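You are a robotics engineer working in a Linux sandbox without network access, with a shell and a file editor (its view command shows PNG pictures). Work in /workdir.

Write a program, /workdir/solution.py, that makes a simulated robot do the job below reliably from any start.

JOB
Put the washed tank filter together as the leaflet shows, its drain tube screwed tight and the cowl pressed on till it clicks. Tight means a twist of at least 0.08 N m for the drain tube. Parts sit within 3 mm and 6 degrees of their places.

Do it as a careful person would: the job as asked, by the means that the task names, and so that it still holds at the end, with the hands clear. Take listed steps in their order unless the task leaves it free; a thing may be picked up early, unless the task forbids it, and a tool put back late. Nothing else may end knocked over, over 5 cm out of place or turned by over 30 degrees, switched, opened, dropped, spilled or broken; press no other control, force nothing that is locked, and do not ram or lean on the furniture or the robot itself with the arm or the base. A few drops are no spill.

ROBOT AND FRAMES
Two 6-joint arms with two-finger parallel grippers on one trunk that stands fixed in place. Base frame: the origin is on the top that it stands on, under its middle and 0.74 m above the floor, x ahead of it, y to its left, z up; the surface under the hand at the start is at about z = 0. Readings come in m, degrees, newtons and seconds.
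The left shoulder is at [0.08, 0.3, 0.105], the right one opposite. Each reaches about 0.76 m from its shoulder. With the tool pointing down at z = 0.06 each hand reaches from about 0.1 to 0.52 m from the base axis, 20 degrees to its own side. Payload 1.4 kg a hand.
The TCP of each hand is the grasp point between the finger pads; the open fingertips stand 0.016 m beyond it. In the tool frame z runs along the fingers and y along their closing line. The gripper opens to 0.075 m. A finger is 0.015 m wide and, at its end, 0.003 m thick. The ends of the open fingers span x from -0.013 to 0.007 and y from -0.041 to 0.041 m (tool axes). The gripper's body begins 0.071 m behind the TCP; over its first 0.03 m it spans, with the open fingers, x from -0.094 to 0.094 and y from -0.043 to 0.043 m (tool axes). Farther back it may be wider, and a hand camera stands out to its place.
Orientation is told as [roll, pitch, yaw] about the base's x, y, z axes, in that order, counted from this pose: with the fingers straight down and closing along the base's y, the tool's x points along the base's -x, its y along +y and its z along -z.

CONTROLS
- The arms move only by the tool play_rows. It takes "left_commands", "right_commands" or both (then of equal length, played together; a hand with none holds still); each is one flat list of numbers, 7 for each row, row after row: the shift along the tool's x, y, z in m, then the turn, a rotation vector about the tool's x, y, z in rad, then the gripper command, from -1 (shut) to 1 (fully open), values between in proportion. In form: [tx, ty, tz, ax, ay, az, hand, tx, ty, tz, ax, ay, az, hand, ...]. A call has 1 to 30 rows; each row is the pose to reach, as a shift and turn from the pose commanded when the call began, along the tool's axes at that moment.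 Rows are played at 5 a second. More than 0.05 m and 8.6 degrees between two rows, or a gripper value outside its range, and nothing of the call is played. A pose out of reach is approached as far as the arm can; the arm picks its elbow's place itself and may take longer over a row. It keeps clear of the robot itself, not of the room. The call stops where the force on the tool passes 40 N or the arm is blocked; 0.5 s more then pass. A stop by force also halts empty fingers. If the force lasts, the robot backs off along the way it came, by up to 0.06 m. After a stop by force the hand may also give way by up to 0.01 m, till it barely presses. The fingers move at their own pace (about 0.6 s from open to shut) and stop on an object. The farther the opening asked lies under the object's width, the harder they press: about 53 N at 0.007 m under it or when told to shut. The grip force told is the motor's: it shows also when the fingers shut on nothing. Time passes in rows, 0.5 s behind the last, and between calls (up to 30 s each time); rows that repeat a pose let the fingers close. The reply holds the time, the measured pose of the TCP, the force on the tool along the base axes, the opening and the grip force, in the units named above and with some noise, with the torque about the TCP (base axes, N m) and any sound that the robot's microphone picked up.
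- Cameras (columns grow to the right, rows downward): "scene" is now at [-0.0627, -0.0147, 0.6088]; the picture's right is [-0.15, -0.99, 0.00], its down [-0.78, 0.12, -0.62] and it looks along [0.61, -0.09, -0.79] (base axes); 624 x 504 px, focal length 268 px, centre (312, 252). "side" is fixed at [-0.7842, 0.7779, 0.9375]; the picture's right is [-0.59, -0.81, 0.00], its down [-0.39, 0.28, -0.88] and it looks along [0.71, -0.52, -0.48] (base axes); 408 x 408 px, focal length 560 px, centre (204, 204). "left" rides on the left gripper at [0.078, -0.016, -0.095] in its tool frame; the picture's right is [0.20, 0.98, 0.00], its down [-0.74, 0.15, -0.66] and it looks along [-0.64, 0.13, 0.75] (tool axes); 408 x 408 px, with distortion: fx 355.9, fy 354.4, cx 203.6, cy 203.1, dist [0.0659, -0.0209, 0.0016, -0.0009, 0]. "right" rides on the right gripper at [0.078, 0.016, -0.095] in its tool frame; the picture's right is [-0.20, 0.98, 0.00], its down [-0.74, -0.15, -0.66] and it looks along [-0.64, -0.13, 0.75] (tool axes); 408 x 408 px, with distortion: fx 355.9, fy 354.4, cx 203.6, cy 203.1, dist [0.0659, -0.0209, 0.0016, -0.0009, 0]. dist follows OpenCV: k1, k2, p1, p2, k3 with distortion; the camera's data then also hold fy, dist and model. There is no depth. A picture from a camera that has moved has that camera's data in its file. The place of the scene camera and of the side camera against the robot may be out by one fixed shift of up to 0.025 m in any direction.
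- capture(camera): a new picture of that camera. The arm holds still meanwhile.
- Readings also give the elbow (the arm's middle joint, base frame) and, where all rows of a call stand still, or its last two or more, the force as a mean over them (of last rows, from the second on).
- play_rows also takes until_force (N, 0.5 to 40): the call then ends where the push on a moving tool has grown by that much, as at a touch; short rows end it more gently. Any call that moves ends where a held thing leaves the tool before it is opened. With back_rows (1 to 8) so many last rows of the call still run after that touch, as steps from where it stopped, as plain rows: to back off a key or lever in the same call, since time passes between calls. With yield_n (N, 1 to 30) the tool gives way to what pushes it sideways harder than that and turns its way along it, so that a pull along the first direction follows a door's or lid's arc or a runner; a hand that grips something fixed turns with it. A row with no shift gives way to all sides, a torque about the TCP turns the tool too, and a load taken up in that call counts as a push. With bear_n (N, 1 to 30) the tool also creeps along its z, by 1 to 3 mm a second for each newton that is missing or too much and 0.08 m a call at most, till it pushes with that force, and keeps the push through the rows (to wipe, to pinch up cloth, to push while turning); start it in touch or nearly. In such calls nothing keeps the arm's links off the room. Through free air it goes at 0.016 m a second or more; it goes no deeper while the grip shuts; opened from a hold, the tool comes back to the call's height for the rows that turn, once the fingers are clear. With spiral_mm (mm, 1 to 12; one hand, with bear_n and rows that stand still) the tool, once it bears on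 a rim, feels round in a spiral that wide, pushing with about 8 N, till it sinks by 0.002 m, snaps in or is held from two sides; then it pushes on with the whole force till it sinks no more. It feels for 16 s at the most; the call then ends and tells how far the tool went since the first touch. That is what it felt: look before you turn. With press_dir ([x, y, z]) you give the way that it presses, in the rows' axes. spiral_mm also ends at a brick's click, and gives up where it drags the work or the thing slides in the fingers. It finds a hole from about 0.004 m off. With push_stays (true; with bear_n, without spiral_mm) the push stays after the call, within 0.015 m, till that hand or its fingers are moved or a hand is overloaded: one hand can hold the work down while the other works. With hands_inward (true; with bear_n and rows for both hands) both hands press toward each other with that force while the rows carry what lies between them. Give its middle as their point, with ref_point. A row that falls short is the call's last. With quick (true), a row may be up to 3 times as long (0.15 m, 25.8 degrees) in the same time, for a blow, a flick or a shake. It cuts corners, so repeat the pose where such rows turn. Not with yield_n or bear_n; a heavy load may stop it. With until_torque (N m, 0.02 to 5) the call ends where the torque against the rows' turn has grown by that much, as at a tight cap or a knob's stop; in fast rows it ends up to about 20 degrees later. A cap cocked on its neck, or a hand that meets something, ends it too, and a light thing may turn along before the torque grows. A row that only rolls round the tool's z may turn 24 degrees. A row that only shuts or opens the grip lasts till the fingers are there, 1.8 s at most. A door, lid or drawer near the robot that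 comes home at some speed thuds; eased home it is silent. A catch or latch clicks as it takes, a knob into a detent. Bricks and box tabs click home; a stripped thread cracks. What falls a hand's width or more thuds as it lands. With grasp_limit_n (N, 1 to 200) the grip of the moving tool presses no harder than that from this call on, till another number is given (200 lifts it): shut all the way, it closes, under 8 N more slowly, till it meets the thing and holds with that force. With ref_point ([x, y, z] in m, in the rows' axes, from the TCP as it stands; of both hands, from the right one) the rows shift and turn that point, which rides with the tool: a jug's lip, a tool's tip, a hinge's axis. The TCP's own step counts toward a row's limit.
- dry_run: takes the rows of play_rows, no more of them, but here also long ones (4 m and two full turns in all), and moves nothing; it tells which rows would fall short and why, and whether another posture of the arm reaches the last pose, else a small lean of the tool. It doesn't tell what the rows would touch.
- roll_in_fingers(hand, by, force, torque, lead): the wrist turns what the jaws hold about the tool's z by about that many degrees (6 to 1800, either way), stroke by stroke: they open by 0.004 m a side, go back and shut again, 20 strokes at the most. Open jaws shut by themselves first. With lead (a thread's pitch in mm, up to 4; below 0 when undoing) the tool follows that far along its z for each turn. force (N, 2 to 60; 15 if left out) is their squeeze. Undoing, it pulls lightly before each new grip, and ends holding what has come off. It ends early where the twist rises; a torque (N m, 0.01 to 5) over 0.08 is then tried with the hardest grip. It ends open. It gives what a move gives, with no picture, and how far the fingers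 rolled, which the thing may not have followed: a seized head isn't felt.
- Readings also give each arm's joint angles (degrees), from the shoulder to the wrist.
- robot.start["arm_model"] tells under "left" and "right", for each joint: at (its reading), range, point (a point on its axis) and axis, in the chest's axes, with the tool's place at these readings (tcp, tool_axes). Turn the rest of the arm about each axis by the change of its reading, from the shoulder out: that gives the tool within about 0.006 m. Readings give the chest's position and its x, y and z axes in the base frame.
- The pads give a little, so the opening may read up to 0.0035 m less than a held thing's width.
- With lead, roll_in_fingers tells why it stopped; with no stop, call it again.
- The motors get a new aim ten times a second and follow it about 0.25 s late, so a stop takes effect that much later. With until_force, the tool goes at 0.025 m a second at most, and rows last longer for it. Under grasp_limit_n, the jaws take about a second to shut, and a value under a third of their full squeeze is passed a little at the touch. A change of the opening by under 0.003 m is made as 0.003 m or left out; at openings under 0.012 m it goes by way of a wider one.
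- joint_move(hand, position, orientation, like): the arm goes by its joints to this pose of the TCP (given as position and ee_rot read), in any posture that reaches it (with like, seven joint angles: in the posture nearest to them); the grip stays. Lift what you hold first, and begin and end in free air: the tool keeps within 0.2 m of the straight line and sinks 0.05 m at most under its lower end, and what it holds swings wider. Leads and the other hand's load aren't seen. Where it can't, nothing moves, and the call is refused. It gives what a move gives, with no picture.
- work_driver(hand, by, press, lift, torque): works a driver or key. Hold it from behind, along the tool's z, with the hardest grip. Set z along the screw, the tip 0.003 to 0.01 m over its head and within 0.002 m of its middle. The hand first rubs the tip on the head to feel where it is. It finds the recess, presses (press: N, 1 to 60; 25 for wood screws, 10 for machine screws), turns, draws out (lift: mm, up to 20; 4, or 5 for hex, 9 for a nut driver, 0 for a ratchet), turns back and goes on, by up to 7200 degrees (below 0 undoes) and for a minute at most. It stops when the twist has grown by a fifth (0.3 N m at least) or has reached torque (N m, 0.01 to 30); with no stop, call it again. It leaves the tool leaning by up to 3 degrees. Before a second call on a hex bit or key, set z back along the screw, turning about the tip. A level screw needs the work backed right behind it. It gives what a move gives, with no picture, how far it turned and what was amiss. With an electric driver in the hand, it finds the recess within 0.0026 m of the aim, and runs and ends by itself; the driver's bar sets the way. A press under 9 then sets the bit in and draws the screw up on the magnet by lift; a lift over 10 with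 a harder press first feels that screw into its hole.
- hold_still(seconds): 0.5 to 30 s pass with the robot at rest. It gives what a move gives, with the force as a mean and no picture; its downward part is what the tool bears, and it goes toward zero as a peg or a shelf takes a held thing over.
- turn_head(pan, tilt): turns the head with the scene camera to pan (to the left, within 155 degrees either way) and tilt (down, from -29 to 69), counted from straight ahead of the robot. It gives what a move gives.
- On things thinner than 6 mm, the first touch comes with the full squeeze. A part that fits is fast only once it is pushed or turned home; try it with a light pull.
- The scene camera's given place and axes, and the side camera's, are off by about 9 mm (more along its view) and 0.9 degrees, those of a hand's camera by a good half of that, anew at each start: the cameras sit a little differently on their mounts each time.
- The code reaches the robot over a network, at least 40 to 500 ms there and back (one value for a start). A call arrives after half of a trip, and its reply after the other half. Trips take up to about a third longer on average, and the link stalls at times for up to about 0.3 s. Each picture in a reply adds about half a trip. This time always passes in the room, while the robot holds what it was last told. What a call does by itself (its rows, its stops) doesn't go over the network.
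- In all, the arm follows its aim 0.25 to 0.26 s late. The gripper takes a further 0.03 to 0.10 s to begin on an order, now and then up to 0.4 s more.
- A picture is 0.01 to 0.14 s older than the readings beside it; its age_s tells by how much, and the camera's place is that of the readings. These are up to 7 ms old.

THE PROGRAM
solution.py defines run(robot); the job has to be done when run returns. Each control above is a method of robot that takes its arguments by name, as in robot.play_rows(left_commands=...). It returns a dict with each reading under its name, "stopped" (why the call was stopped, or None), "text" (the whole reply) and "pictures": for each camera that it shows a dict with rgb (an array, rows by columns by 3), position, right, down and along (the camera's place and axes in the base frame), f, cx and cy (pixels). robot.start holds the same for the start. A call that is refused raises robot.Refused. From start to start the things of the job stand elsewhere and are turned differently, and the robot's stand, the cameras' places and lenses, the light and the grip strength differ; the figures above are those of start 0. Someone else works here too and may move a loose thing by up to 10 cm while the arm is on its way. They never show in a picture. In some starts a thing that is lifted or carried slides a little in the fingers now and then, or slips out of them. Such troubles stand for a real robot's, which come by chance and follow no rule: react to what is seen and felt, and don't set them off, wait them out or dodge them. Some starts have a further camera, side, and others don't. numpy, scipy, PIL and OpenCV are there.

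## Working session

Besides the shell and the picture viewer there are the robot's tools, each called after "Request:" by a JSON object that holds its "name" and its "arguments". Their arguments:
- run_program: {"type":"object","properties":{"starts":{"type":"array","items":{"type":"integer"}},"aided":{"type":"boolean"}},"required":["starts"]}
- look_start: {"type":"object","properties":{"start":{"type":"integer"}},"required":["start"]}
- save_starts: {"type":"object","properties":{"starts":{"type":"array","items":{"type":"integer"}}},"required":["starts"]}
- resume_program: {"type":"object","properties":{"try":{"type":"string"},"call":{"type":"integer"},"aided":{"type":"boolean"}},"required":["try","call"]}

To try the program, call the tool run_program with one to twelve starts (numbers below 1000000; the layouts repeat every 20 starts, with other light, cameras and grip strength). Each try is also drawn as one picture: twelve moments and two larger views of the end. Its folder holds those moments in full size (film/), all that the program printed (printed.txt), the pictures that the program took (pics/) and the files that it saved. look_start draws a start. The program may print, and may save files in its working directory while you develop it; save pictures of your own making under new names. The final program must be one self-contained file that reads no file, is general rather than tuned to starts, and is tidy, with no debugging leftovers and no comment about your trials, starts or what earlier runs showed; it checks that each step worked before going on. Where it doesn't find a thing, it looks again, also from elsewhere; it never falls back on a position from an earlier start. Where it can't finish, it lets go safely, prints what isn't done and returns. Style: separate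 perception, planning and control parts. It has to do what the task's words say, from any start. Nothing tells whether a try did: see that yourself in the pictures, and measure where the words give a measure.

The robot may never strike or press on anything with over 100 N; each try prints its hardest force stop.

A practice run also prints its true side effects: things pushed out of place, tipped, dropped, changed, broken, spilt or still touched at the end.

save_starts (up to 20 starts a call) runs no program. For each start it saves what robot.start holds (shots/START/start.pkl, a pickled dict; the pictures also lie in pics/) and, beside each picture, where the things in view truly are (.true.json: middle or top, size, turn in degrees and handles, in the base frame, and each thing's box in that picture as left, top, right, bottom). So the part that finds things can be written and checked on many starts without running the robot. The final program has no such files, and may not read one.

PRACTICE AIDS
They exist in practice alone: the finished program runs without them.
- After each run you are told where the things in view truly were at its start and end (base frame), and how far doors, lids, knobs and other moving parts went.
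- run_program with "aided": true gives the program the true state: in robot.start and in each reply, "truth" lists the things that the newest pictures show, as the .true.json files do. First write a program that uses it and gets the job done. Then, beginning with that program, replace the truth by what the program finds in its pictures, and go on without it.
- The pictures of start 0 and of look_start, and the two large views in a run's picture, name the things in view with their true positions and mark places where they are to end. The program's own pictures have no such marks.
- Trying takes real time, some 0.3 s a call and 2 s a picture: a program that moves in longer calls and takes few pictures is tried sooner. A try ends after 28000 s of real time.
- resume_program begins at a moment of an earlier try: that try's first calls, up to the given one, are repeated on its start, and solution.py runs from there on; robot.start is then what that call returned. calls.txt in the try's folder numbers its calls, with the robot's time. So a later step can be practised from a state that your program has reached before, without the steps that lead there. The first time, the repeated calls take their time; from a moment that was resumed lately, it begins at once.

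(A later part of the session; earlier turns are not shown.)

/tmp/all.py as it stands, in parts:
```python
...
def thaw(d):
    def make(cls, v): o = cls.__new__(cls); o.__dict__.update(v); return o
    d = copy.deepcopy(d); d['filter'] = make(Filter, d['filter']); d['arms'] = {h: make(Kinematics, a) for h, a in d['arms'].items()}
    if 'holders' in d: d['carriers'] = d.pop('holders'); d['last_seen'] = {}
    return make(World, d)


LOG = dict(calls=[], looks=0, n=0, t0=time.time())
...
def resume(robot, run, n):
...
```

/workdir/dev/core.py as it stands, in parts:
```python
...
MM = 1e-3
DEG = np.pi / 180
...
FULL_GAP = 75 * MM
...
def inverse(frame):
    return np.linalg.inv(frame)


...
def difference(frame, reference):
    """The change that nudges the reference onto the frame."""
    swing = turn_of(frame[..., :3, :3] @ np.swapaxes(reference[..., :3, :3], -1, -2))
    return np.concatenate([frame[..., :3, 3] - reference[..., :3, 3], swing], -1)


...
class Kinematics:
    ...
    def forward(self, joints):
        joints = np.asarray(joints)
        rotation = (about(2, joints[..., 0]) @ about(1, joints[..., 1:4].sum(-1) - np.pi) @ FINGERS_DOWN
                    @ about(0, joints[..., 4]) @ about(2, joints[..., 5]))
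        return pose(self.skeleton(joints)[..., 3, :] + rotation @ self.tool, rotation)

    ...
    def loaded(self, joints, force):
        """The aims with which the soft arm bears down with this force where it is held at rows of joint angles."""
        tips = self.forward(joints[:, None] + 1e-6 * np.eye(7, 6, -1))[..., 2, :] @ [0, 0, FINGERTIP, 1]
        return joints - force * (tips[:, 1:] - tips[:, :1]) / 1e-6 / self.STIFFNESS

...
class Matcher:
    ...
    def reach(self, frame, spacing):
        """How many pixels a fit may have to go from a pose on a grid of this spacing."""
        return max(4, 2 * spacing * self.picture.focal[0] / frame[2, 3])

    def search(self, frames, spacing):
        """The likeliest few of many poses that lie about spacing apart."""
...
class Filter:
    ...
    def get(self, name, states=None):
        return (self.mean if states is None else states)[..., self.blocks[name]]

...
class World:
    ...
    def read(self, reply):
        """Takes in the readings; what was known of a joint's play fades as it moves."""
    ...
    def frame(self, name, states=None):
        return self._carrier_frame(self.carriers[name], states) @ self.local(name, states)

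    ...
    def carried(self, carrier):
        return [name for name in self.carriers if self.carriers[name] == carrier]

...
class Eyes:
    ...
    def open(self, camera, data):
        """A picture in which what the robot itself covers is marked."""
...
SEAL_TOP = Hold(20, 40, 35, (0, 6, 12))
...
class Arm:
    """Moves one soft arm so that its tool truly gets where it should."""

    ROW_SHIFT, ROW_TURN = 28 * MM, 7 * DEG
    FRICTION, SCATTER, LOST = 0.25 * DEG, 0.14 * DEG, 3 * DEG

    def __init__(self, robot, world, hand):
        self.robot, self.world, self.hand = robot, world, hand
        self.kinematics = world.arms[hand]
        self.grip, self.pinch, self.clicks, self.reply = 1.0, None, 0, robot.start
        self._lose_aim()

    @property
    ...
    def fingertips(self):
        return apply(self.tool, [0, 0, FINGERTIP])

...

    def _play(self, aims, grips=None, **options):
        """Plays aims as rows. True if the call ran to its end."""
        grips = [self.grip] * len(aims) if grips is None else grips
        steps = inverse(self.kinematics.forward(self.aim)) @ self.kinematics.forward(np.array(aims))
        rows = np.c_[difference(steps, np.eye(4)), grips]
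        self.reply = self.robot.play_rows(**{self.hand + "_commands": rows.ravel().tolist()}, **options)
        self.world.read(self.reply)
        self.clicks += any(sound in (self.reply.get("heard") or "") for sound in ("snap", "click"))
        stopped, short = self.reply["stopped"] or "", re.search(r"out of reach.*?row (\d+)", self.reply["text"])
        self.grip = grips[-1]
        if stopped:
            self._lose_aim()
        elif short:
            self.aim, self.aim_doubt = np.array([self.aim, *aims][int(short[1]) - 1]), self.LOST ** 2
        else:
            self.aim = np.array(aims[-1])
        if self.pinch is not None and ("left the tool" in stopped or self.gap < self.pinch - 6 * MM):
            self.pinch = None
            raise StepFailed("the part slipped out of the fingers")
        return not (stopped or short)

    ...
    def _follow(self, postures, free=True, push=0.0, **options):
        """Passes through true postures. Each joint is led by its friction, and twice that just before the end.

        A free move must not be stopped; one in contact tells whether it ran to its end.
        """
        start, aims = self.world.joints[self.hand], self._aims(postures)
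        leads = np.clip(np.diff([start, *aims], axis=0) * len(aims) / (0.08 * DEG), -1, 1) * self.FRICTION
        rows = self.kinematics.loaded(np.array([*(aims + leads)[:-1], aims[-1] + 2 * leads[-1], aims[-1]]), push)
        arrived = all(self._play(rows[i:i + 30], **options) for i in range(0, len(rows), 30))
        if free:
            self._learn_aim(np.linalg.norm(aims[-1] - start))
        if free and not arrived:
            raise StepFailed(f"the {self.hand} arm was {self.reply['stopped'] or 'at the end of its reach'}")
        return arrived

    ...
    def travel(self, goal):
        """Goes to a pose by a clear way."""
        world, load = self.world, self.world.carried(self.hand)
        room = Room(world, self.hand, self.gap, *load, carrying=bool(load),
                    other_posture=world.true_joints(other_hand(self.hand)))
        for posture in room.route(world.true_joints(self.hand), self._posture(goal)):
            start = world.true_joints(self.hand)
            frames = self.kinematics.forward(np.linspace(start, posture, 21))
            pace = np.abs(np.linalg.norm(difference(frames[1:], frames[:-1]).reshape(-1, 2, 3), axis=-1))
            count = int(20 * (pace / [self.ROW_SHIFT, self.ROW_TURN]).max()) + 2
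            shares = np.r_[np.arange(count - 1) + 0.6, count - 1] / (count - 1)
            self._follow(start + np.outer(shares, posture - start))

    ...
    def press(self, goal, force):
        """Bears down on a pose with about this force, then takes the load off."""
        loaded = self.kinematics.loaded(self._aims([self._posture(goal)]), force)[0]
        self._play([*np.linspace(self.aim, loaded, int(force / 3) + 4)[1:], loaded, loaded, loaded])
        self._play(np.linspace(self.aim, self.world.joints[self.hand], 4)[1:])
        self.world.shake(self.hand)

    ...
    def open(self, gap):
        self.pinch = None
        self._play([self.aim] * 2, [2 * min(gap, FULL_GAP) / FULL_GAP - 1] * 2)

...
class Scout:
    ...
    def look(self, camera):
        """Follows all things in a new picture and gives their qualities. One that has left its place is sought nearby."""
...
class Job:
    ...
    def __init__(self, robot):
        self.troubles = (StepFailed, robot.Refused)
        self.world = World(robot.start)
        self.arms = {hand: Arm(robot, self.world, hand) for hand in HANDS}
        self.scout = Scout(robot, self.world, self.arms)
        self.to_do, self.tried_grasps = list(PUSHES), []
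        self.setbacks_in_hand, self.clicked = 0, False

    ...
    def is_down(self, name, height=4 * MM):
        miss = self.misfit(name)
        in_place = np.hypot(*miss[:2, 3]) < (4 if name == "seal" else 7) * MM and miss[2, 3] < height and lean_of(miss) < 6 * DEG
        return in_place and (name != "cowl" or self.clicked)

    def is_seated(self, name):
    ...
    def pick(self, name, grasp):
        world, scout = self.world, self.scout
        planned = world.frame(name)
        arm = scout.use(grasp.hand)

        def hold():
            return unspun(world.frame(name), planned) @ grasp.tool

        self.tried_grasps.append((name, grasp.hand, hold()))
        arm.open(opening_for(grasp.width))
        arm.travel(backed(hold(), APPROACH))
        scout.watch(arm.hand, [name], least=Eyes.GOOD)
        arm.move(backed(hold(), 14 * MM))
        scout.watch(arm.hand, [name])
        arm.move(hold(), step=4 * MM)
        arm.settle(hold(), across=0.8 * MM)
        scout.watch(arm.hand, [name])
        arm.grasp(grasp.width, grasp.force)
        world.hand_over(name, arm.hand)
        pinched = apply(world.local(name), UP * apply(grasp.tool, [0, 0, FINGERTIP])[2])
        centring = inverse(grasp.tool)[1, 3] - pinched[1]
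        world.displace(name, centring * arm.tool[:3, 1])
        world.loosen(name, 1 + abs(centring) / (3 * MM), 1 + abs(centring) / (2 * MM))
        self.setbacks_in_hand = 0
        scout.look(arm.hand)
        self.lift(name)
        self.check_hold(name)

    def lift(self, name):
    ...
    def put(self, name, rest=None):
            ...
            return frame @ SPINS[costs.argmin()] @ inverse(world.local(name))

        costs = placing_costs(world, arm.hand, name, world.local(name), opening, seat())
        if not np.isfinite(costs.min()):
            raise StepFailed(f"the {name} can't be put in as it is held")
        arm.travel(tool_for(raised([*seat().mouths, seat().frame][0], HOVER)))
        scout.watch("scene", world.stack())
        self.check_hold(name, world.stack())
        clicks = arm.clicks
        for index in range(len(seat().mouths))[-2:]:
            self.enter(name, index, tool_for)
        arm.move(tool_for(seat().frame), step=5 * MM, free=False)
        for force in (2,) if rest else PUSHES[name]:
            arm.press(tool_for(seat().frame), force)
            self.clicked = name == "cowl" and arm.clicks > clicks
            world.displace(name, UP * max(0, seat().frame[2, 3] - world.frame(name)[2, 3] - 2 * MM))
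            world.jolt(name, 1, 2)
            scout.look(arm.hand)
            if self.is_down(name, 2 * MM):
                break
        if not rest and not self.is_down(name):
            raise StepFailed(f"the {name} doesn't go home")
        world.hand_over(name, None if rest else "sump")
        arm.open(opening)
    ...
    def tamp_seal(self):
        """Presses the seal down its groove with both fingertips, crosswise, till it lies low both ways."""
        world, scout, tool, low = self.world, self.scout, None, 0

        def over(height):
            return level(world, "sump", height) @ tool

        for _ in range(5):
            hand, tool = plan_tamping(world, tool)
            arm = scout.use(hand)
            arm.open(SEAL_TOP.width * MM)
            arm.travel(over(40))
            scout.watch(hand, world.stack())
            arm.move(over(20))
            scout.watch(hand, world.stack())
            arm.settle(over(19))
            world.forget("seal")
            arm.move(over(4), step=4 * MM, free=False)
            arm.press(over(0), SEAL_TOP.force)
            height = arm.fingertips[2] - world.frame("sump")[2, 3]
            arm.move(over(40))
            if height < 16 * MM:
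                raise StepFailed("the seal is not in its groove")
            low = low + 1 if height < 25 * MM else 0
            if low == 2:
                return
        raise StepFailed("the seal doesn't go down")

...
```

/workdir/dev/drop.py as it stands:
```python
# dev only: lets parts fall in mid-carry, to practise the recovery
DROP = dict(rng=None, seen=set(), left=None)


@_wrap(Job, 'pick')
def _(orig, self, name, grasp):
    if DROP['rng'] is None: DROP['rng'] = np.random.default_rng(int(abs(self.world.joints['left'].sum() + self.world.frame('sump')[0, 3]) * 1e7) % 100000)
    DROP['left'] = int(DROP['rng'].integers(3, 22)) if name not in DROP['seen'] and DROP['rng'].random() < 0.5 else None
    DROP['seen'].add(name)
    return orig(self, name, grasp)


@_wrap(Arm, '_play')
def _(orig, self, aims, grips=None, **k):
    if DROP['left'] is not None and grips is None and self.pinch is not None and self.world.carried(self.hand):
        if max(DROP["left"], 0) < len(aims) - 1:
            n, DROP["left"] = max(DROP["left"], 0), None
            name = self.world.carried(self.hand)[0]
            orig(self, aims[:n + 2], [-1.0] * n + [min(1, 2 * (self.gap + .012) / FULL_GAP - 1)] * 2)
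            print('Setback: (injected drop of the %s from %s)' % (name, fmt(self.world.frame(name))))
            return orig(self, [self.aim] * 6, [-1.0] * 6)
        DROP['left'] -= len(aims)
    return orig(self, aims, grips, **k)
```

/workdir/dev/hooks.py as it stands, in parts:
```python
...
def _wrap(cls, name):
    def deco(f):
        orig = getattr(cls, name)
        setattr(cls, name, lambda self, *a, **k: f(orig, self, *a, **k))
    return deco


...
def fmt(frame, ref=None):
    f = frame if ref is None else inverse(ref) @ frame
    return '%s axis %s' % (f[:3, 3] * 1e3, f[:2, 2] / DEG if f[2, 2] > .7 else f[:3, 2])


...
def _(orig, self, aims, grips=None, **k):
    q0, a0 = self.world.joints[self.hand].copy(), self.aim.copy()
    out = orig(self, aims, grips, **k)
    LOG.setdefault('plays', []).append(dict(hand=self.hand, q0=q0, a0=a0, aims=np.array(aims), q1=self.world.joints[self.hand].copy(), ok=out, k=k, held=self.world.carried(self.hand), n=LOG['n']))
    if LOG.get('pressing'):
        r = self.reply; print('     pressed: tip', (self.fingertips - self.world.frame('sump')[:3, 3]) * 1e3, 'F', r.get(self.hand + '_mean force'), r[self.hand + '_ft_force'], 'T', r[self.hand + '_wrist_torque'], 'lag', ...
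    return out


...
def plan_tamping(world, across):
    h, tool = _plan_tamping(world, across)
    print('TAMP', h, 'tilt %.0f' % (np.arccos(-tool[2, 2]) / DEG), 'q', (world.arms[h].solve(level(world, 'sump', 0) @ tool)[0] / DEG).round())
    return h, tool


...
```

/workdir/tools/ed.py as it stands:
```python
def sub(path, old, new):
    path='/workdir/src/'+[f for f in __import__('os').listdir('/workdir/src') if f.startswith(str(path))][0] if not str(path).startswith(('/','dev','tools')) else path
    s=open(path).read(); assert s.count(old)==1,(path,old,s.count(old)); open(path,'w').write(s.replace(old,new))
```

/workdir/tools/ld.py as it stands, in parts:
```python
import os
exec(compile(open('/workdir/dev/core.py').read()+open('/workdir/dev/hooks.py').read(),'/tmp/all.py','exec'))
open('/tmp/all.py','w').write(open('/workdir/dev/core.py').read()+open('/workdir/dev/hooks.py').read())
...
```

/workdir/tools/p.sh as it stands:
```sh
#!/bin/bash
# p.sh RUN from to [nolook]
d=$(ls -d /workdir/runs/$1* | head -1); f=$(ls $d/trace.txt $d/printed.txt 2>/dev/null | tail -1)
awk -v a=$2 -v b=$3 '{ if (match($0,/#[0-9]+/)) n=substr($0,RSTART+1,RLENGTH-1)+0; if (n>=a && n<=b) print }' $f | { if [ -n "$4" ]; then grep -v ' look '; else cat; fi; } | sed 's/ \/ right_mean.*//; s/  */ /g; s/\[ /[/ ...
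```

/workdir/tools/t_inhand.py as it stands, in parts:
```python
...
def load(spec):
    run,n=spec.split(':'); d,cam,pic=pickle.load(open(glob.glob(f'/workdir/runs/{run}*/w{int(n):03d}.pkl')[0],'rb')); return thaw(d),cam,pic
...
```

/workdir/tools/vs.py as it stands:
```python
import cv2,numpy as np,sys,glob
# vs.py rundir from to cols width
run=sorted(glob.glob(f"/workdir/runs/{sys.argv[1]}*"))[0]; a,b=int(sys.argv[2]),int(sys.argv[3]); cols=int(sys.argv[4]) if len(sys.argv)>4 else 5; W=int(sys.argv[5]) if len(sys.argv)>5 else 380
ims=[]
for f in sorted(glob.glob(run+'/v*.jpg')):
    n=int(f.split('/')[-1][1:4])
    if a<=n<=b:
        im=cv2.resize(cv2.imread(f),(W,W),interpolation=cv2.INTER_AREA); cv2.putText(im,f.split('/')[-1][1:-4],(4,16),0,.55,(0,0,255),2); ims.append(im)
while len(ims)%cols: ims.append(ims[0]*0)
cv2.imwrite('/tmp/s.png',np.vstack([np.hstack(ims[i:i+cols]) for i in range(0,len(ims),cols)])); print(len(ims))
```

```bash
cd /workdir && ls runs/028_start68/ck* | head -8; cat build.sh; for r in runs/02[568]_*; do echo -n "${r#runs/}: "; awk '/tamp_seal/{t=1} t&&/seal on sump/{s=$0} t&&/pressed: tip/{print s, p; exit} {p=$0}' $r/trace.txt | sed 's/  */ /g; s/seal on sump//; s/ #[0-9]* //; s/move(1) at [^m]*//; s/Tz.*//' | cut -c1-200; done
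```

```text
runs/028_start68/ck004.pkl
runs/028_start68/ck012.pkl
runs/028_start68/ck024.pkl
runs/028_start68/ck036.pkl
runs/028_start68/ck059.pkl
runs/028_start68/ck081.pkl
runs/028_start68/ck096.pkl
runs/028_start68/ck117.pkl
#!/bin/bash
# ./build.sh            -> final solution.py ; ./build.sh dev [extra.py] -> with dev hooks
cd /workdir
cat src/[0-9]_*.py > dev/core.py
if [ "$1" = dev ]; then cat dev/core.py dev/hooks.py $2 > solution.py; elif [ "$1" = final ]; then cp dev/core.py solution.py; fi
025_start41:   [-0.02 -0.29 25.38] axis [-0.35 0.07]left miss [ 0.83 -0.9 4.15 -0.3 0.02 -0.17] F [-0.5, -1.6, 2.9] 
025_start45:   [-0.53 -0.79 25.76] axis [-0.03 0.3 ]left miss [ 0.25 -0.03 4.45 -0.21 -0.31 -0.04] F [-0.7, 0.8, 0.6] 
025_start48:   [ 0.17 0.67 24.59] axis [-2.82 0.97]left miss [ 0.36 -1.58 4.16 -0.53 -0.59 0.01] F [2.7, -0.9, 3.1] 
025_start49:   [ 0.29 0.64 26.13] axis [ 0.05 -0.26]left miss [ 0.16 -0.17 3.79 -0.35 -0.18 -0.07] F [-4.8, 2.0, 0.4] 
025_start50:   [ 0.52 -0.04 25.3 ] axis [-0.3 0.11]left miss [ 0.78 -0.64 4.03 -0.28 -0.2 0.08] F [-3.3, 2.0, 1.3] 
025_start53:   [ 0.94 -0.25 25.61] axis [-0.13 -0.06]left miss [-0.47 -0.32 10.41 -0.18 -0.17 0.03] F [0.1, 1.5, 7.0] 
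025_start56:   [-0.54 -0.7 24.99] axis [-0.38 -1.72]left miss [ 1.36 -0.77 2.59 -0.02 -0.23 -0.08] F [3.1, -2.2, 1.6] 
025_start58:   [-0.93 0.63 24.46] axis [-2.26 0.6 ]left miss [ 2.17 -0.5 3.79 -0.26 -0.51 0.15] F [1.8, -2.5, 3.3] 
026_start40:   [ 0.11 0.16 25.75] axis [0.42 0.03]left miss [ 1.77 -1.11 5.03 -0.4 -0.63 0.08] F [0.5, -0.2, 2.0] 
026_start42:   [ 1.21 -0.84 26.42] axis [0.2 0.14]play_rows {} -> STOP stopped in row 16 (left hand): the force on the tool passed its limit at 40 N (the readings are from after the stop); the commanded pose is no
026_start43:   [ 0.19 -1.27 25.69] axis [0.13 0.28]left miss [ 1.42 -0.98 6.96 -0.26 -0.6 -0.09] F [1.6, -0.6, 2.7] 
026_start44:   [-0.28 0.42 24.13] axis [-2.09 0.89]left miss [ 0.29 -0.71 4.13 -0.24 -0.39 0.2 ] F [-0.2, 0.0, 1.6] 
026_start46:   [-0.07 -0.2 24.92] axis [-0.83 -0.09]left miss [ 0.16 -0.53 9.9 -0.11 -0.26 -0.06] F [2.9, -1.1, 6.0] 
026_start47:   [-0.67 -0.46 25.15] axis [-0.48 -0.79]left miss [ 1.54 -0.72 7.42 -0.44 -0.73 -0.09] F [1.8, -1.6, 4.5] 
026_start51:   [-1.4 0.59 24.87] axis [-2.34 0.9 ]left miss [ 2.51 -0.59 4.03 -0.46 -0.6 0.1 ] F [3.8, -4.6, 2.7] 
026_start52:   [-1.09 -0.19 25.75] axis [0.13 0.18]left miss [ 1.18 0.34 5.8 -0.33 -0.29 -0.21] F [4.4, -3.8, 4.5] 
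026_start55:   [-0.39 0.7 24.91] axis [ 0.1 -0.1]left miss [ 0.77 -0.61 3.79 -0.23 -0.41 -0.01] F [-2.1, 1.5, 1.9] 
026_start57:   [-0.07 -0.42 25.44] axis [-0.02 0.13]left miss [-0.01 -0.35 3.18 -0.11 -0.1 0.28] F [0.4, 0.0, 1.4] 
026_start59:   [ 0.02 0.95 24.71] axis [-2.52 0.87]left miss [-0.27 -2.28 3.07 -0.33 -0.26 -0.31] F [-5.2, 2.7, -1.0] 
026_start61:   [ 0.29 0.64 25.64] axis [-0.39 -0.07]left miss [ 0.31 -2.08 2.26 -0.3 -0.1 -0.2 ] F [4.3, -2.4, 3.3] 
028_start60:   [ 0.67 -0.57 26.06] axis [-0.26 0.23]left miss [-0.02 -0.86 3.69 -0.13 -0.25 0.04] F [4.2, -2.2, 0.6] 
028_start62:   [-1.08 0.7 24.88] axis [-1.21 1.3 ]left miss [-0.08 -0.32 3.02 -0.27 -0.33 -0.11] F [0.4, -1.2, 3.1] 
028_start63:   [ 0.53 0.67 25.29] axis [-0.42 -0.24]left miss [-0.44 -0.06 5.62 -0.07 -0.08 0.08] F [-6.0, 3.9, 1.4] 
028_start64:   [ 1.42 -0.19 25.4 ] axis [-0.16 0.19]left miss [-0.09 -0.33 3.93 -0.14 -0.31 0.27] F [0.5, -1.3, 2.0] 
028_start65:   [-1.06 0.34 25.37] axis [-0.22 0.42]left miss [ 0.29 0.53 11.33 -0.32 -0.42 -0.03] F [-2.6, 1.5, 5.6] 
028_start66:   [-0.04 0.07 26.15] axis [ 1.27 -1.16]left miss [-0.41 0.29 4.08 -0.02 -0.3 -0.13] F [-1.4, 1.6, 0.3] 
028_start67:   [-0.95 0.14 25.3 ] axis [ 0.02 -0.05]left miss [ 1.29 0.03 1.74 -0.03 -0.31 -0.32] F [-0.2, -1.4, 0.7] 
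028_start68:   [-1.84 -0.41 25.82] axis [-0.02 0.66]play_rows {} -> STOP stopped in row 12 (left hand): the force on the tool passed its limit at 90 N (the readings are from after the stop); the commanded pose is 
028_start69:   [-0.65 1.08 24.84] axis [-2.47 1.11]left miss [-0.2 -0.36 5.12 -0.41 -0.32 0.04] F [-2.4, 1.4, 1.9] 
028_start73:   [-0.38 1.78 25.28] axis [-1.85 0.85]left miss [ 0.49 -1.16 4.37 -0.19 -0.02 0.06] F [0.0, -0.2, 2.2] 
028_start74:   [-1.01 0.43 24.81] axis [-0.18 0.15]left miss [ 2.1 -1.5 2.93 -0.72 -0.22 -0.09] F [3.9, -1.7, 2.2] 
028_start81:   [ 0.21 -0.39 25.82] axis [-0.13 0.34]left miss [ 1.19 -1.12 4.25 -0.18 -0.28 -0.13] F [3.0, -2.2, 6.7] 
```

```bash
cd /workdir && cat > dev/x20.py <<'EOF'
def _run(robot):
    job = resume(robot, '028_start68', 59); LOG['n'] = 68; LOG['calls'] = [None] * 68
    w = job.world = thaw(pickle.load(open('/workdir/runs/028_start68/w066.pkl', 'rb'))[0]); w.read(robot.start)
    arm = Arm(job.arms['left'].robot, w, 'left')
    p = [p for p in pickle.load(open('/workdir/runs/028_start68/log.pkl', 'rb'))['plays'] if p['n'] == 68][0]
    arm.aim, arm.grip = p['aims'][-1], 2 * .04 / FULL_GAP - 1
    a0 = arm.aim.copy()
    for f in range(0, 34, 2):
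        arm._play([arm.kinematics.loaded(a0[None], f)[0]] * 2)
        print('Setback: f', f, (arm.fingertips - w.frame('sump')[:3, 3]) * 1e3, arm.reply['left_mean force'] if 'left_mean force' in arm.reply else arm.reply['left_ft_force'], arm.reply['left_wrist_torque'], arm.reply['stopped'])
        if arm.reply['stopped']: break
EOF
./build.sh dev dev/x20.py
```

```text
(no output)
```

Request:
{"name": "resume_program", "arguments": {"try": "028_start68", "call": 68}}

```text
start 68: the program ran to its end; ended at 141 s after 17 calls; force stops 0; side effects: tf seal is still touched; picture: runs/029_start68/film.png
truly, at the start (base frame, m): 
truly, at the end (base frame, m): 
#0 Setback: f 0 [-0.23 -0.02 36.72] [2.79, -3.41, 9.13] [0.22, -0.02, 0.01] None
#0 Setback: f 2 [-0.25 -0.05 36.49] [2.6, -2.0, 11.1] [0.21, 0.07, 0.01] None
#0 Setback: f 4 [ 0.11  0.09 35.78] [0.2, -1.2, 10.8] [0.21, 0.05, -0.01] None
#0 Setback: f 6 [-0.12 -0.16 35.57] [-0.7, -0.5, 11.0] [0.12, 0.01, 0.03] None
#0 Setback: f 8 [ 0.09  0.06 35.28] [-1.8, -0.1, 13.4] [0.11, -0.02, 0.04] None
#0 Setback: f 10 [-0.15 -0.1  34.87] [-2.7, 0.7, 13.6] [0.11, -0.01, 0.0] None
#0 Setback: f 12 [-1.25  1.42 21.78] [0.8, -1.1, 11.3] [0.14, 0.08, -0.04] None
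#0 Setback: f 14 [-1.41  1.28 21.48] [-0.4, 0.0, 11.3] [0.11, -0.06, -0.03] None
#0 Setback: f 16 [-1.36  1.34 21.29] [-0.4, -0.2, 12.5] [0.09, -0.04, -0.03] None
#0 Setback: f 18 [-1.38  1.51 21.19] [1.7, -1.8, 15.6] [0.23, 0.04, -0.01] None
#0 Setback: f 20 [-1.49  1.45 21.  ] [0.5, -1.1, 18.6] [0.12, 0.04, -0.04] None
#0 Setback: f 22 [-1.61  1.47 20.71] [0.1, -0.2, 18.6] [0.12, -0.03, -0.03] None
#0 Setback: f 24 [-1.39  1.71 20.39] [-0.1, -0.9, 21.5] [0.2, -0.09, -0.02] None
#0 Setback: f 26 [-2.03  1.83 19.51] [2.5, -1.2, 23.9] [0.17, 0.08, -0.05] None
#0 Setback: f 28 [-2.22  1.78 19.22] [-0.8, 0.3, 23.6] [0.07, 0.02, -0.04] None
#0 Setback: f 30 [-3.2   2.75 18.57] [0.2, -0.6, 25.8] [0.15, -0.05, -0.01] None
#0 Setback: f 32 [-3.35  2.87 18.29] [1.1, -3.1, 28.2] [0.22, -0.05, 0.03] None
#85 == end #85 looks 0  152s
seal [-1.8, -0.5, 25.8]
```

```bash
cd /workdir && cp -r src /tmp/src_before029 && cat tools/ed.py && python3 - <<'EOF'
exec(open('/workdir/tools/ed.py').read())
sub(5, '''    def _play(self, aims, grips=None, **options):
        """Plays aims as rows. True if the call ran to its end."""
        grips = [self.grip] * len(aims) if grips is None else grips
        steps = inverse(self.kinematics.forward(self.aim)) @ self.kinematics.forward(np.array(aims))
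        rows = np.c_[difference(steps, np.eye(4)), grips]
        self.reply = self.robot.play_rows(**{self.hand + "_commands": rows.ravel().tolist()}, **options)
        self.world.read(self.reply)
        self.clicks += any(sound in (self.reply.get("heard") or "") for sound in ("snap", "click"))
        stopped, short = self.reply["stopped"] or "", re.search(r"out of reach.*?row (\\d+)", self.reply["text"])
        self.grip = grips[-1]
''', '''    def _pace(self, path):
        """How far the tool shifts and turns between rows of joint angles."""
        frames = self.kinematics.forward(path)
        return np.linalg.norm(difference(frames[1:], frames[:-1]).reshape(-1, 2, 3), axis=-1)

    def _play(self, aims, **options):
        """Plays aims, in as many rows and calls as that takes. True if they ran to their end."""
        path = np.array([self.aim, *aims])
        counts = (self._pace(path) / self.LONGEST_ROW).max(1).astype(int) + 1
        aims = np.concatenate([np.linspace(a, b, count + 1)[1:] for a, b, count in zip(path, path[1:], counts)])
        return all(self._call(aims[i:i + 30], **options) for i in range(0, len(aims), 30))

    def _call(self, aims, **options):
        steps = inverse(self.kinematics.forward(self.aim)) @ self.kinematics.forward(aims)
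        rows = np.c_[difference(steps, np.eye(4)), np.full(len(aims), self.grip)]
        self.reply = self.robot.play_rows(**{self.hand + "_commands": rows.ravel().tolist()}, **options)
        self.world.read(self.reply)
        self.heard_click |= any(sound in (self.reply.get("heard") or "") for sound in ("snap", "click"))
        stopped, short = self.reply["stopped"] or "", re.search(r"out of reach.*?row (\\d+)", self.reply["text"])
''')
sub(5, '''    ROW_SHIFT, ROW_TURN = 28 * MM, 7 * DEG
''', '''    TRAVEL_ROW, LONGEST_ROW = (28 * MM, 7 * DEG), (46 * MM, 8.2 * DEG)
''')
sub(5, "self.grip, self.pinch, self.clicks, self.reply = 1.0, None, 0, robot.start", "self.grip, self.pinch, self.heard_click, self.reply = 1.0, None, False, robot.start")
sub(5, '''        rows = self.kinematics.loaded(np.array([*(aims + leads)[:-1], aims[-1] + 2 * leads[-1], aims[-1]]), push)
        arrived = all(self._play(rows[i:i + 30], **options) for i in range(0, len(rows), 30))
''', '''        rows = np.array([*(aims + leads)[:-1], aims[-1] + 2 * leads[-1], aims[-1]])
        arrived = self._play(self.kinematics.loaded(rows, push), **options)
''')
sub(5, '''            frames = self.kinematics.forward(np.linspace(start, posture, 21))
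            pace = np.abs(np.linalg.norm(difference(frames[1:], frames[:-1]).reshape(-1, 2, 3), axis=-1))
            count = int(20 * (pace / [self.ROW_SHIFT, self.ROW_TURN]).max()) + 2
''', '''            count = int(20 * (self._pace(np.linspace(start, posture, 21)) / self.TRAVEL_ROW).max()) + 2
''')
sub(5, '''        self.pinch = None
        self._play([self.aim] * 2, [2 * min(gap, FULL_GAP) / FULL_GAP - 1] * 2)
''', '''        self.pinch, self.grip = None, 2 * min(gap, FULL_GAP) / FULL_GAP - 1
        self._play([self.aim] * 2)
''')
sub(5, '''        self.pinch = None
        self._play([self.aim] * 3, [-1.0] * 3, grasp_limit_n=force)
''', '''        self.pinch, self.grip = None, -1.0
        self._play([self.aim] * 3, grasp_limit_n=force)
''')
sub(6, "self.setbacks_in_hand, self.clicked = 0, False", "self.setbacks_in_hand = 0")
sub(6, '''        return in_place and (name != "cowl" or self.clicked)
''', '''        return in_place and (name != "cowl" or any(arm.heard_click for arm in self.arms.values()))
''')
sub(6, '''        self.setbacks_in_hand = 0
        scout.look(arm.hand)
''', '''        self.setbacks_in_hand = 0
        for each in self.arms.values():
            each.heard_click = False
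        scout.look(arm.hand)
''')
sub(6, '''        clicks = arm.clicks
''', '')
sub(6, '''            self.clicked = name == "cowl" and arm.clicks > clicks
''', '')
sub(6, '''        """Presses the seal down its groove with both fingertips, crosswise, till it lies low both ways."""
''', '''        """Presses the seal down its groove with both fingertips, crosswise, till it lies low both ways.

        A seal that is caught on the rim gives way all at once, so the full push is kept until it is nearly down.
        """
''')
sub(6, '''        for _ in range(5):
            hand, tool = plan_tamping(world, tool)''', '''        for light_push in (6, 6, 10, 10, 14, 14):
            hand, tool = plan_tamping(world, tool)''')
sub(6, '''            arm.press(over(0), SEAL_TOP.force)
            height = arm.fingertips[2] - world.frame("sump")[2, 3]
''', '''            for force in (light_push, 18, SEAL_TOP.force):
                arm.press(over(0), force)
                height = arm.fingertips[2] - world.frame("sump")[2, 3]
                if height > (30 if force == light_push else 27) * MM:
                    break
''')
EOF
python3 - <<'EOF'
import re
p='/workdir/dev/hooks.py'; s=open(p).read()
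s=s.replace('''@_wrap(Arm, '_play')
def _(orig, self, aims, grips=None, **k):''','''@_wrap(Arm, '_call')
def _(orig, self, aims, **k):''').replace("out = orig(self, aims, grips, **k)","out = orig(self, aims, **k)")
open(p,'w').write(s)
p='/workdir/dev/drop.py'; s=open(p).read()
i=s.index("@_wrap(Arm, '_play')")
s=s[:i]+'''@_wrap(Arm, '_call')
def _(orig, self, aims, **k):
    if DROP['left'] is not None and not k and self.pinch is not None and self.world.carried(self.hand):
        if max(DROP["left"], 0) < len(aims) - 1:
            n, DROP["left"] = max(DROP["left"], 0), None
            name = self.world.carried(self.hand)[0]
            orig(self, aims[:n + 1])
            pinch, self.pinch, self.grip = self.pinch, None, min(1, 2 * (self.gap + .012) / FULL_GAP - 1)
            orig(self, aims[n + 1:n + 2].repeat(2, 0))
            print('Setback: (injected drop of the %s from %s)' % (name, fmt(self.world.frame(name))))
            self.pinch, self.grip = pinch, -1.0
            return orig(self, np.array([self.aim] * 6))
        DROP['left'] -= len(aims)
    return orig(self, aims, **k)
'''
open(p,'w').write(s)
EOF
W=210 tools/p.sh 028_start81 420 520 | grep -v "on sump" | head -90
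```

```text
def sub(path, old, new):
    path='/workdir/src/'+[f for f in __import__('os').listdir('/workdir/src') if f.startswith(str(path))][0] if not str(path).startswith(('/','dev','tools')) else path
    s=open(path).read(); assert s.count(old)==1,(path,old,s.count(old)); open(path,'w').write(s.replace(old,new))
 #420 right travel(2) at [173.31 73.24 77.4] miss [-0.93 -0.02 0.27 0.04 0.04 -0.09] F [-1.5, -5.6, -1.5] Tz -0.03 gap 51.1 0.3
 #421 find cowl ly in right span 0.13 -> q0.00 (0.3s)
 #421 look right corr [-0.72 0.2 0.25]: board q0.85 n146 s1 | sump q0.53 n138 s2 | cowl q0.29 n114 s1 | mesh q0.67 n27 s0
Setback: the cowl is not where it was
== #421 recover (1089s)
 #422 right open(1) at [172.09 73.54 77.85] F [-0.3, -1.0, -0.5] Tz -0.02 gap 51.1 0.0
 #423 right move(1) at [174.84 55.76 129.57] miss [-0.49 0.83 0.07 0.17 0.05 0.13] F [-0.5, -0.2, -1.7] Tz 0.04 gap 51.1 0.1
 #424 right travel(1) at [253.22 -343.41 190.42] miss [-2.51 -1.73 0.42 0.13 0.38 -0.1] F [-0.4, 0.4, -1.2] Tz 0.01 gap 51.1 0.0
 #425 look scene corr None: board q0.90 n146 s0 | basket q0.74 n96 s0 | sump q0.43 n156 s0 | tube q0.54 n70 s0 | mesh!(0.44) q0.56 n52 s1 | cowl q0.56 n48 s0
 #427 left travel(2) at [133.74 200.98 144.5] miss [0.89 -0.69 -1.28 0.42 -0.23 0.15] F [1.5, -0.2, -0.5] Tz 0.01 gap 47.2 0.0
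 #428 find cowl ly in left span 0.13 -> q0.48 [158.38 96.75 15.48] axis [1. -0.01 0.02] (0.3s)
 #428 look left corr [0.05 0.29 1.1]: basket q0.79 n154 s1 | board q0.84 n89 s1 | sump q0.46 n127 s9 | tube q0.70 n107 s3 | mesh q0.65 n93 s2 | cowl q0.24 n63 s1 | cowl* q0.48 n68 s0
== #428 locate cowl (1101s)
 #430 left travel(2) at [167.22 98.98 101.25] miss [-0.56 1.64 2.9 -0.04 0.16 0.06] F [1.1, 0.3, 0.0] Tz 0.03 gap 47.2 0.0
 #431 look left corr [0.78 -0.32 -1.64]: basket q0.89 n87 s2 | board q0.88 n97 s3 | sump q0.51 n107 s1 | cowl!(0.32) q0.42 n99 s3 | mesh q0.40 n50 s1 | tube q0.37 n27 s1
 #431 find cowl up,ly,in,st,pe in left span 0.04 -> q0.55 [171.61 84.72 17.11] axis [-0.24 0.96 0.12] (0.4s)
 #432 left travel(1) at [113.59 104.68 126.73] miss [-0.84 -1.4 -0.34 -0.27 -0.07 -0.41] F [-1.0, 1.0, -0.6] Tz -0.03 gap 47.2 0.1
 #433 look left corr [-1.08 0.78 -0.56]: board q0.95 n63 s1 | basket q0.81 n56 s0 | sump q0.46 n184 s2 | cowl!(0.25) q0.43 n82 s3 | mesh q0.52 n49 s1 | tube q0.82 n24 s0
== #433 fit cowl (1110s)
 #434 look scene corr None: board q0.90 n125 s0 | sump q0.31 n39 s0
Setback: no hand can take the cowl where it is and bring it to its place
== #434 recover (1121s)
 #435 left open(1) at [112.49 105.46 126.18] F [0.4, 0.7, 0.1] Tz -0.04 gap 47.2 0.1
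 #436 left move(1) at [105.33 106.97 170.84] miss [0.65 -1. -2.76 0.2 -0.07 -0.04] F [-0.9, 1.3, -1.2] Tz 0.01 gap 47.2 0.0
 #438 left travel(2) at [256.03 341.68 187.67] miss [0.3 0.19 -2.33 -0.37 0.34 0.05] F [-1.2, -0.4, -2.2] Tz 0.06 gap 47.2 0.0
 #439 look scene corr None: board q0.90 n146 s0 | basket q0.77 n96 s0 | sump q0.43 n153 s0 | tube q0.54 n70 s0 | mesh q0.50 n55 s0 | cowl!(0.35) q0.52 n47 s2
 #441 left travel(2) at [134.53 201.69 148.47] miss [1.64 0.14 2.66 0.31 -0.24 0.46] F [-0.5, 0.1, -1.5] Tz 0.04 gap 47.2 0.1
 #442 look left corr [-0.21 -0.24 1.29]: basket q0.77 n158 s1 | board q0.84 n86 s1 | sump q0.46 n116 s8 | tube q0.69 n106 s4 | mesh q0.63 n87 s0 | cowl q0.49 n73 s3
== #442 locate cowl (1137s)
 #444 left travel(2) at [166.47 96.63 99.29] miss [0.54 -0.07 1.04 0. 0.07 0.28] F [2.0, -1.1, 1.6] Tz -0.05 gap 47.2 0.1
 #445 find tube st in left span 0.01 -> q0.00 (0.0s)
 #445 look left corr [1.43 0.78 -1.22]: basket q0.88 n85 s2 | board q0.90 n93 s2 | sump q0.53 n108 s1 | cowl!(0.29) q0.51 n98 s4 | mesh q0.39 n51 s1 | tube q0.41 n25 s2
 #445 find cowl up,ly,in,st,pe in left span 0.04 -> q0.54 [171.67 84.77 17.52] axis [-0.26 0.96 0.11] (0.4s)
 #446 left travel(1) at [113.35 104.67 126.75] miss [-0.94 -1.45 -0.65 -0.35 -0.03 -0.39] F [0.2, 2.6, -0.8] Tz -0.05 gap 47.2 0.1
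 #447 look left corr [-0.99 0.83 -0.39]: board q0.92 n63 s1 | basket q0.85 n56 s0 | sump q0.47 n181 s4 | cowl!(0.22) q0.41 n79 s2 | mesh!(0.55) q0.66 n48 s0 | tube q0.82 n26 s0
== #447 fit cowl (1145s)
 #448 look scene corr None: board q0.89 n125 s0 | sump q0.32 n39 s0
Setback: no hand can take the cowl where it is and bring it to its place
== #448 recover (1155s)
 #449 left open(1) at [112.34 105.5 126.36] F [0.8, 0.1, -0.4] Tz -0.03 gap 47.2 0.0
 #450 left move(1) at [103.96 108.38 172.76] miss [-0.58 0.29 -1.01 0.18 -0.07 0.16] F [-1.0, -0.3, -1.1] Tz 0.02 gap 47.2 0.1
 #452 left travel(2) at [254.93 341.81 189.59] miss [-0.8 0.33 -0.41 -0.31 0.14 0.25] F [0.8, -0.1, 0.1] Tz 0.02 gap 47.2 0.1
 #453 look scene corr None: board q0.90 n146 s0 | basket q0.78 n96 s0 | sump q0.43 n158 s0 | tube q0.54 n70 s0 | mesh q0.50 n56 s0 | cowl!(0.31) q0.45 n47 s1
 #455 left travel(2) at [133.41 203.39 148.22] miss [0.5 1.95 2.43 0.37 -0.17 0.28] F [0.2, -0.6, 1.4] Tz 0.02 gap 47.2 0.0
 #456 look left corr [-0.12 -0.08 1.15]: basket q0.78 n154 s1 | board q0.84 n88 s2 | sump q0.45 n123 s7 | tube q0.70 n106 s3 | mesh q0.63 n88 s0 | cowl q0.47 n73 s3
== #456 locate cowl (1171s)
 #458 left travel(2) at [166.74 95.09 97.28] miss [-0.35 -0.54 0.91 -0.01 -0.03 0.21] F [-1.7, 6.5, -3.2] Tz -0.02 gap 47.2 0.1
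 #459 look left corr [1.54 0.24 -1.26]: basket q0.89 n76 s2 | board q0.90 n92 s3 | sump q0.50 n103 s0 | cowl!(0.24) q0.43 n99 s3 | mesh q0.49 n47 s1
 #459 find cowl up,ly,in,st,pe in left span 0.04 -> q0.54 [171.55 84.71 17.35] axis [-0.26 0.96 0.12] (0.4s)
 #460 left travel(1) at [114.5 105.47 126.93] miss [0.28 -0.62 -0.38 -0.4 0.03 -0.68] F [-0.9, -0.3, 0.1] Tz 0.01 gap 47.2 0.0
 #461 look left corr [-1.31 0.49 -0.42]: board q0.90 n65 s2 | basket q0.82 n56 s0 | sump q0.49 n185 s3 | cowl!(0.22) q0.41 n83 s5 | mesh q0.61 n45 s0 | tube q0.78 n26 s0
== #461 fit cowl (1180s)
 #462 look scene corr None: board q0.89 n128 s0 | sump q0.29 n37 s0
Setback: no hand can take the cowl where it is and bring it to its place
== #462 recover (1189s)
 #463 left open(1) at [113.07 105.86 126.62] F [-0.4, 0.3, -0.3] Tz 0.0 gap 47.2 0.0
 #464 left move(1) at [106.59 108.99 173.1] miss [1.21 0.42 -0.95 0.02 -0.01 0.34] F [1.0, -1.2, 0.3] Tz 0.04 gap 47.2 0.0
 #466 left travel(2) at [255.96 344.5 187.22] miss [0.23 3.02 -2.78 -0.09 0.51 0.18] F [0.1, 0.8, -0.1] Tz -0.03 gap 47.2 0.1
 #467 look scene corr None: board q0.90 n146 s0 | basket q0.77 n96 s0 | sump q0.42 n154 s0 | tube q0.54 n70 s0 | mesh q0.48 n54 s0 | cowl!(0.31) q0.56 n46 s2
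 #469 left travel(2) at [133.49 199.87 147.93] miss [0.62 -1.53 2.15 -0.52 -0.59 0.22] F [2.1, 1.5, 0.5] Tz -0.06 gap 47.2 0.1
 #470 look left corr [-0.16 0.04 0.9]: basket q0.76 n158 s0 | board q0.85 n87 s1 | sump q0.43 n113 s8 | tube q0.66 n107 s2 | mesh q0.64 n89 s0 | cowl q0.49 n70 s4
== #470 locate cowl (1204s)
 #472 left travel(2) at [164.38 97.15 98.95] miss [-1.9 0.93 1.23 0.3 0.14 0.3] F [-2.0, 5.1, -1.4] Tz -0.01 gap 47.2 0.1
 #473 look left corr [0.93 0.07 -1.1]: basket q0.90 n80 s1 | board q0.90 n95 s2 | sump q0.49 n111 s0 | cowl!(0.29) q0.49 n98 s2 | mesh q0.53 n53 s1 | tube q0.36 n23 s0
 #473 find cowl up,ly,in,st,pe in left span 0.04 -> q0.54 [171.62 84.64 17.32] axis [-0.26 0.96 0.12] (0.4s)
 #474 left travel(1) at [115.35 104.73 125.66] miss [1.15 -1.27 -1.66 -0.34 -0.15 -0.34] F [-0.9, -0.7, 0.8] Tz 0.02 gap 47.2 0.1
 #475 find cowl ly in left span 0.13 -> q0.61 [161.21 100.73 18.05] axis [0.81 -0.58 -0.08] (0.4s)
 #475 look left corr [-1.28 0.58 -0.48]: board q0.97 n60 s2 | basket q0.80 n54 s0 | sump q0.48 n184 s3 | cowl q0.22 n81 s1 | mesh q0.61 n44 s0 | tube q0.84 n24 s1 | cowl* q0.61 n80 s0
== #475 fit cowl (1213s)
 #476 look scene corr None: board q0.90 n126 s0 | sump q0.32 n39 s0
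GRASP cowl lying left cost 12.3 tilt 80 h 9 q [-61. 23. 106. 70. -6. -28.] REST [227. -80. 25.] axis [1. 0. 0.] 1.6s
 #477 left open(1) at [114.07 105.41 125.29] F [-0.4, -1.2, 0.0] Tz 0.0 gap 51.1 0.0
 #478 left travel(1) at [173.79 74.65 80.23] miss [0.21 1.32 2.23 -0.13 -0.19 0.03] F [1.8, -2.9, -0.4] Tz -0.04 gap 51.1 0.0
 #479 find cowl ly in left span 0.13 -> q0.00 (0.3s)
 #479 look left corr [0.47 -0.47 0.92]: board q0.88 n118 s2 | sump q0.54 n140 s2 | cowl q0.39 n112 s1 | mesh q0.60 n21 s2
Setback: the cowl is not where it was
== #479 recover (1220s)
 #480 left open(1) at [174.56 74.28 81.15] F [-0.4, 3.0, -1.1] Tz -0.02 gap 51.1 0.0
 #481 left move(1) at [175.93 72.55 86.52] miss [0.93 0.52 -1.11 -0.09 -0.16 0.1] F [-3.6, 6.7, -1.9] Tz 0.1 gap 51.1 0.2
 #482 left travel(1) at [257.26 342.6 188.87] miss [1.53 1.12 -1.13 0.19 0.45 -0.17] F [-0.1, 1.0, -2.1] Tz -0.06 gap 51.1 0.1
 #483 look scene corr None: board q0.90 n146 s0 | basket q0.77 n96 s0 | sump q0.44 n155 s0 | tube q0.54 n70 s0 | mesh q0.49 n54 s0 | cowl q0.56 n48 s0
 #485 left travel(2) at [132.33 200.16 145.81] miss [-0.52 -1.18 0.05 -0.22 0.05 0.15] F [2.7, 2.3, -4.1] Tz -0.12 gap 51.1 0.1
 #486 find cowl ly in left span 0.13 -> q0.49 [156.39 97.43 16.75] axis [1. -0.04 -0.] (0.3s)
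 #486 look left corr [-0.04 0.21 0.54]: basket q0.75 n158 s0 | board q0.86 n89 s1 | sump q0.47 n133 s5 | tube q0.67 n107 s3 | mesh q0.64 n93 s1 | cowl q0.22 n63 s0 | cowl* q0.49 n68 s0
== #486 locate cowl (1229s)
 #488 left travel(2) at [166.21 100.85 98.59] miss [0.12 2.36 -0.69 0.15 0.14 -0.13] F [-0.7, 2.2, 0.3] Tz -0.02 gap 51.1 0.0
 #489 find cowl ly in left span 0.13 -> q0.00 (0.3s)
 #489 look left corr [0.28 0.09 -1.15]: basket q0.90 n83 s1 | board q0.93 n54 s1 | cowl q0.26 n102 s5 | sump q0.59 n86 s1 | mesh q0.56 n41 s1 | tube q0.60 n20 s0
 #489 find cowl up,ly,in,st,pe in left span 0.04 -> q0.60 [169.79 83.48 16.01] axis [-0.09 0.99 0.08] (0.4s)
 #490 left travel(1) at [115.55 102.42 125.43] miss [0.92 -2.88 0.01 -0.15 -0.14 0.04] F [-0.2, -0.5, 1.1] Tz -0.03 gap 51.1 0.1
```

```bash
cd /workdir && python3 tools/vs.py 028_start81 419 434 4 450 && grep -n "cowl" runs/028_start81/printed.txt | head -8 | cut -c1-200
```

```text
8
4:#337 Setback: (injected drop of the cowl from [175.67  71.1  161.63] axis [  1.02 -20.29])
6:#355 Setback: no hand can take the cowl where it is and bring it to its place
7:#383 Setback: the cowl is not where it was
8:#402 Setback: the cowl is not where it was
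9:#421 Setback: the cowl is not where it was
10:#434 Setback: no hand can take the cowl where it is and bring it to its place
11:#448 Setback: no hand can take the cowl where it is and bring it to its place
12:#462 Setback: no hand can take the cowl where it is and bring it to its place
```

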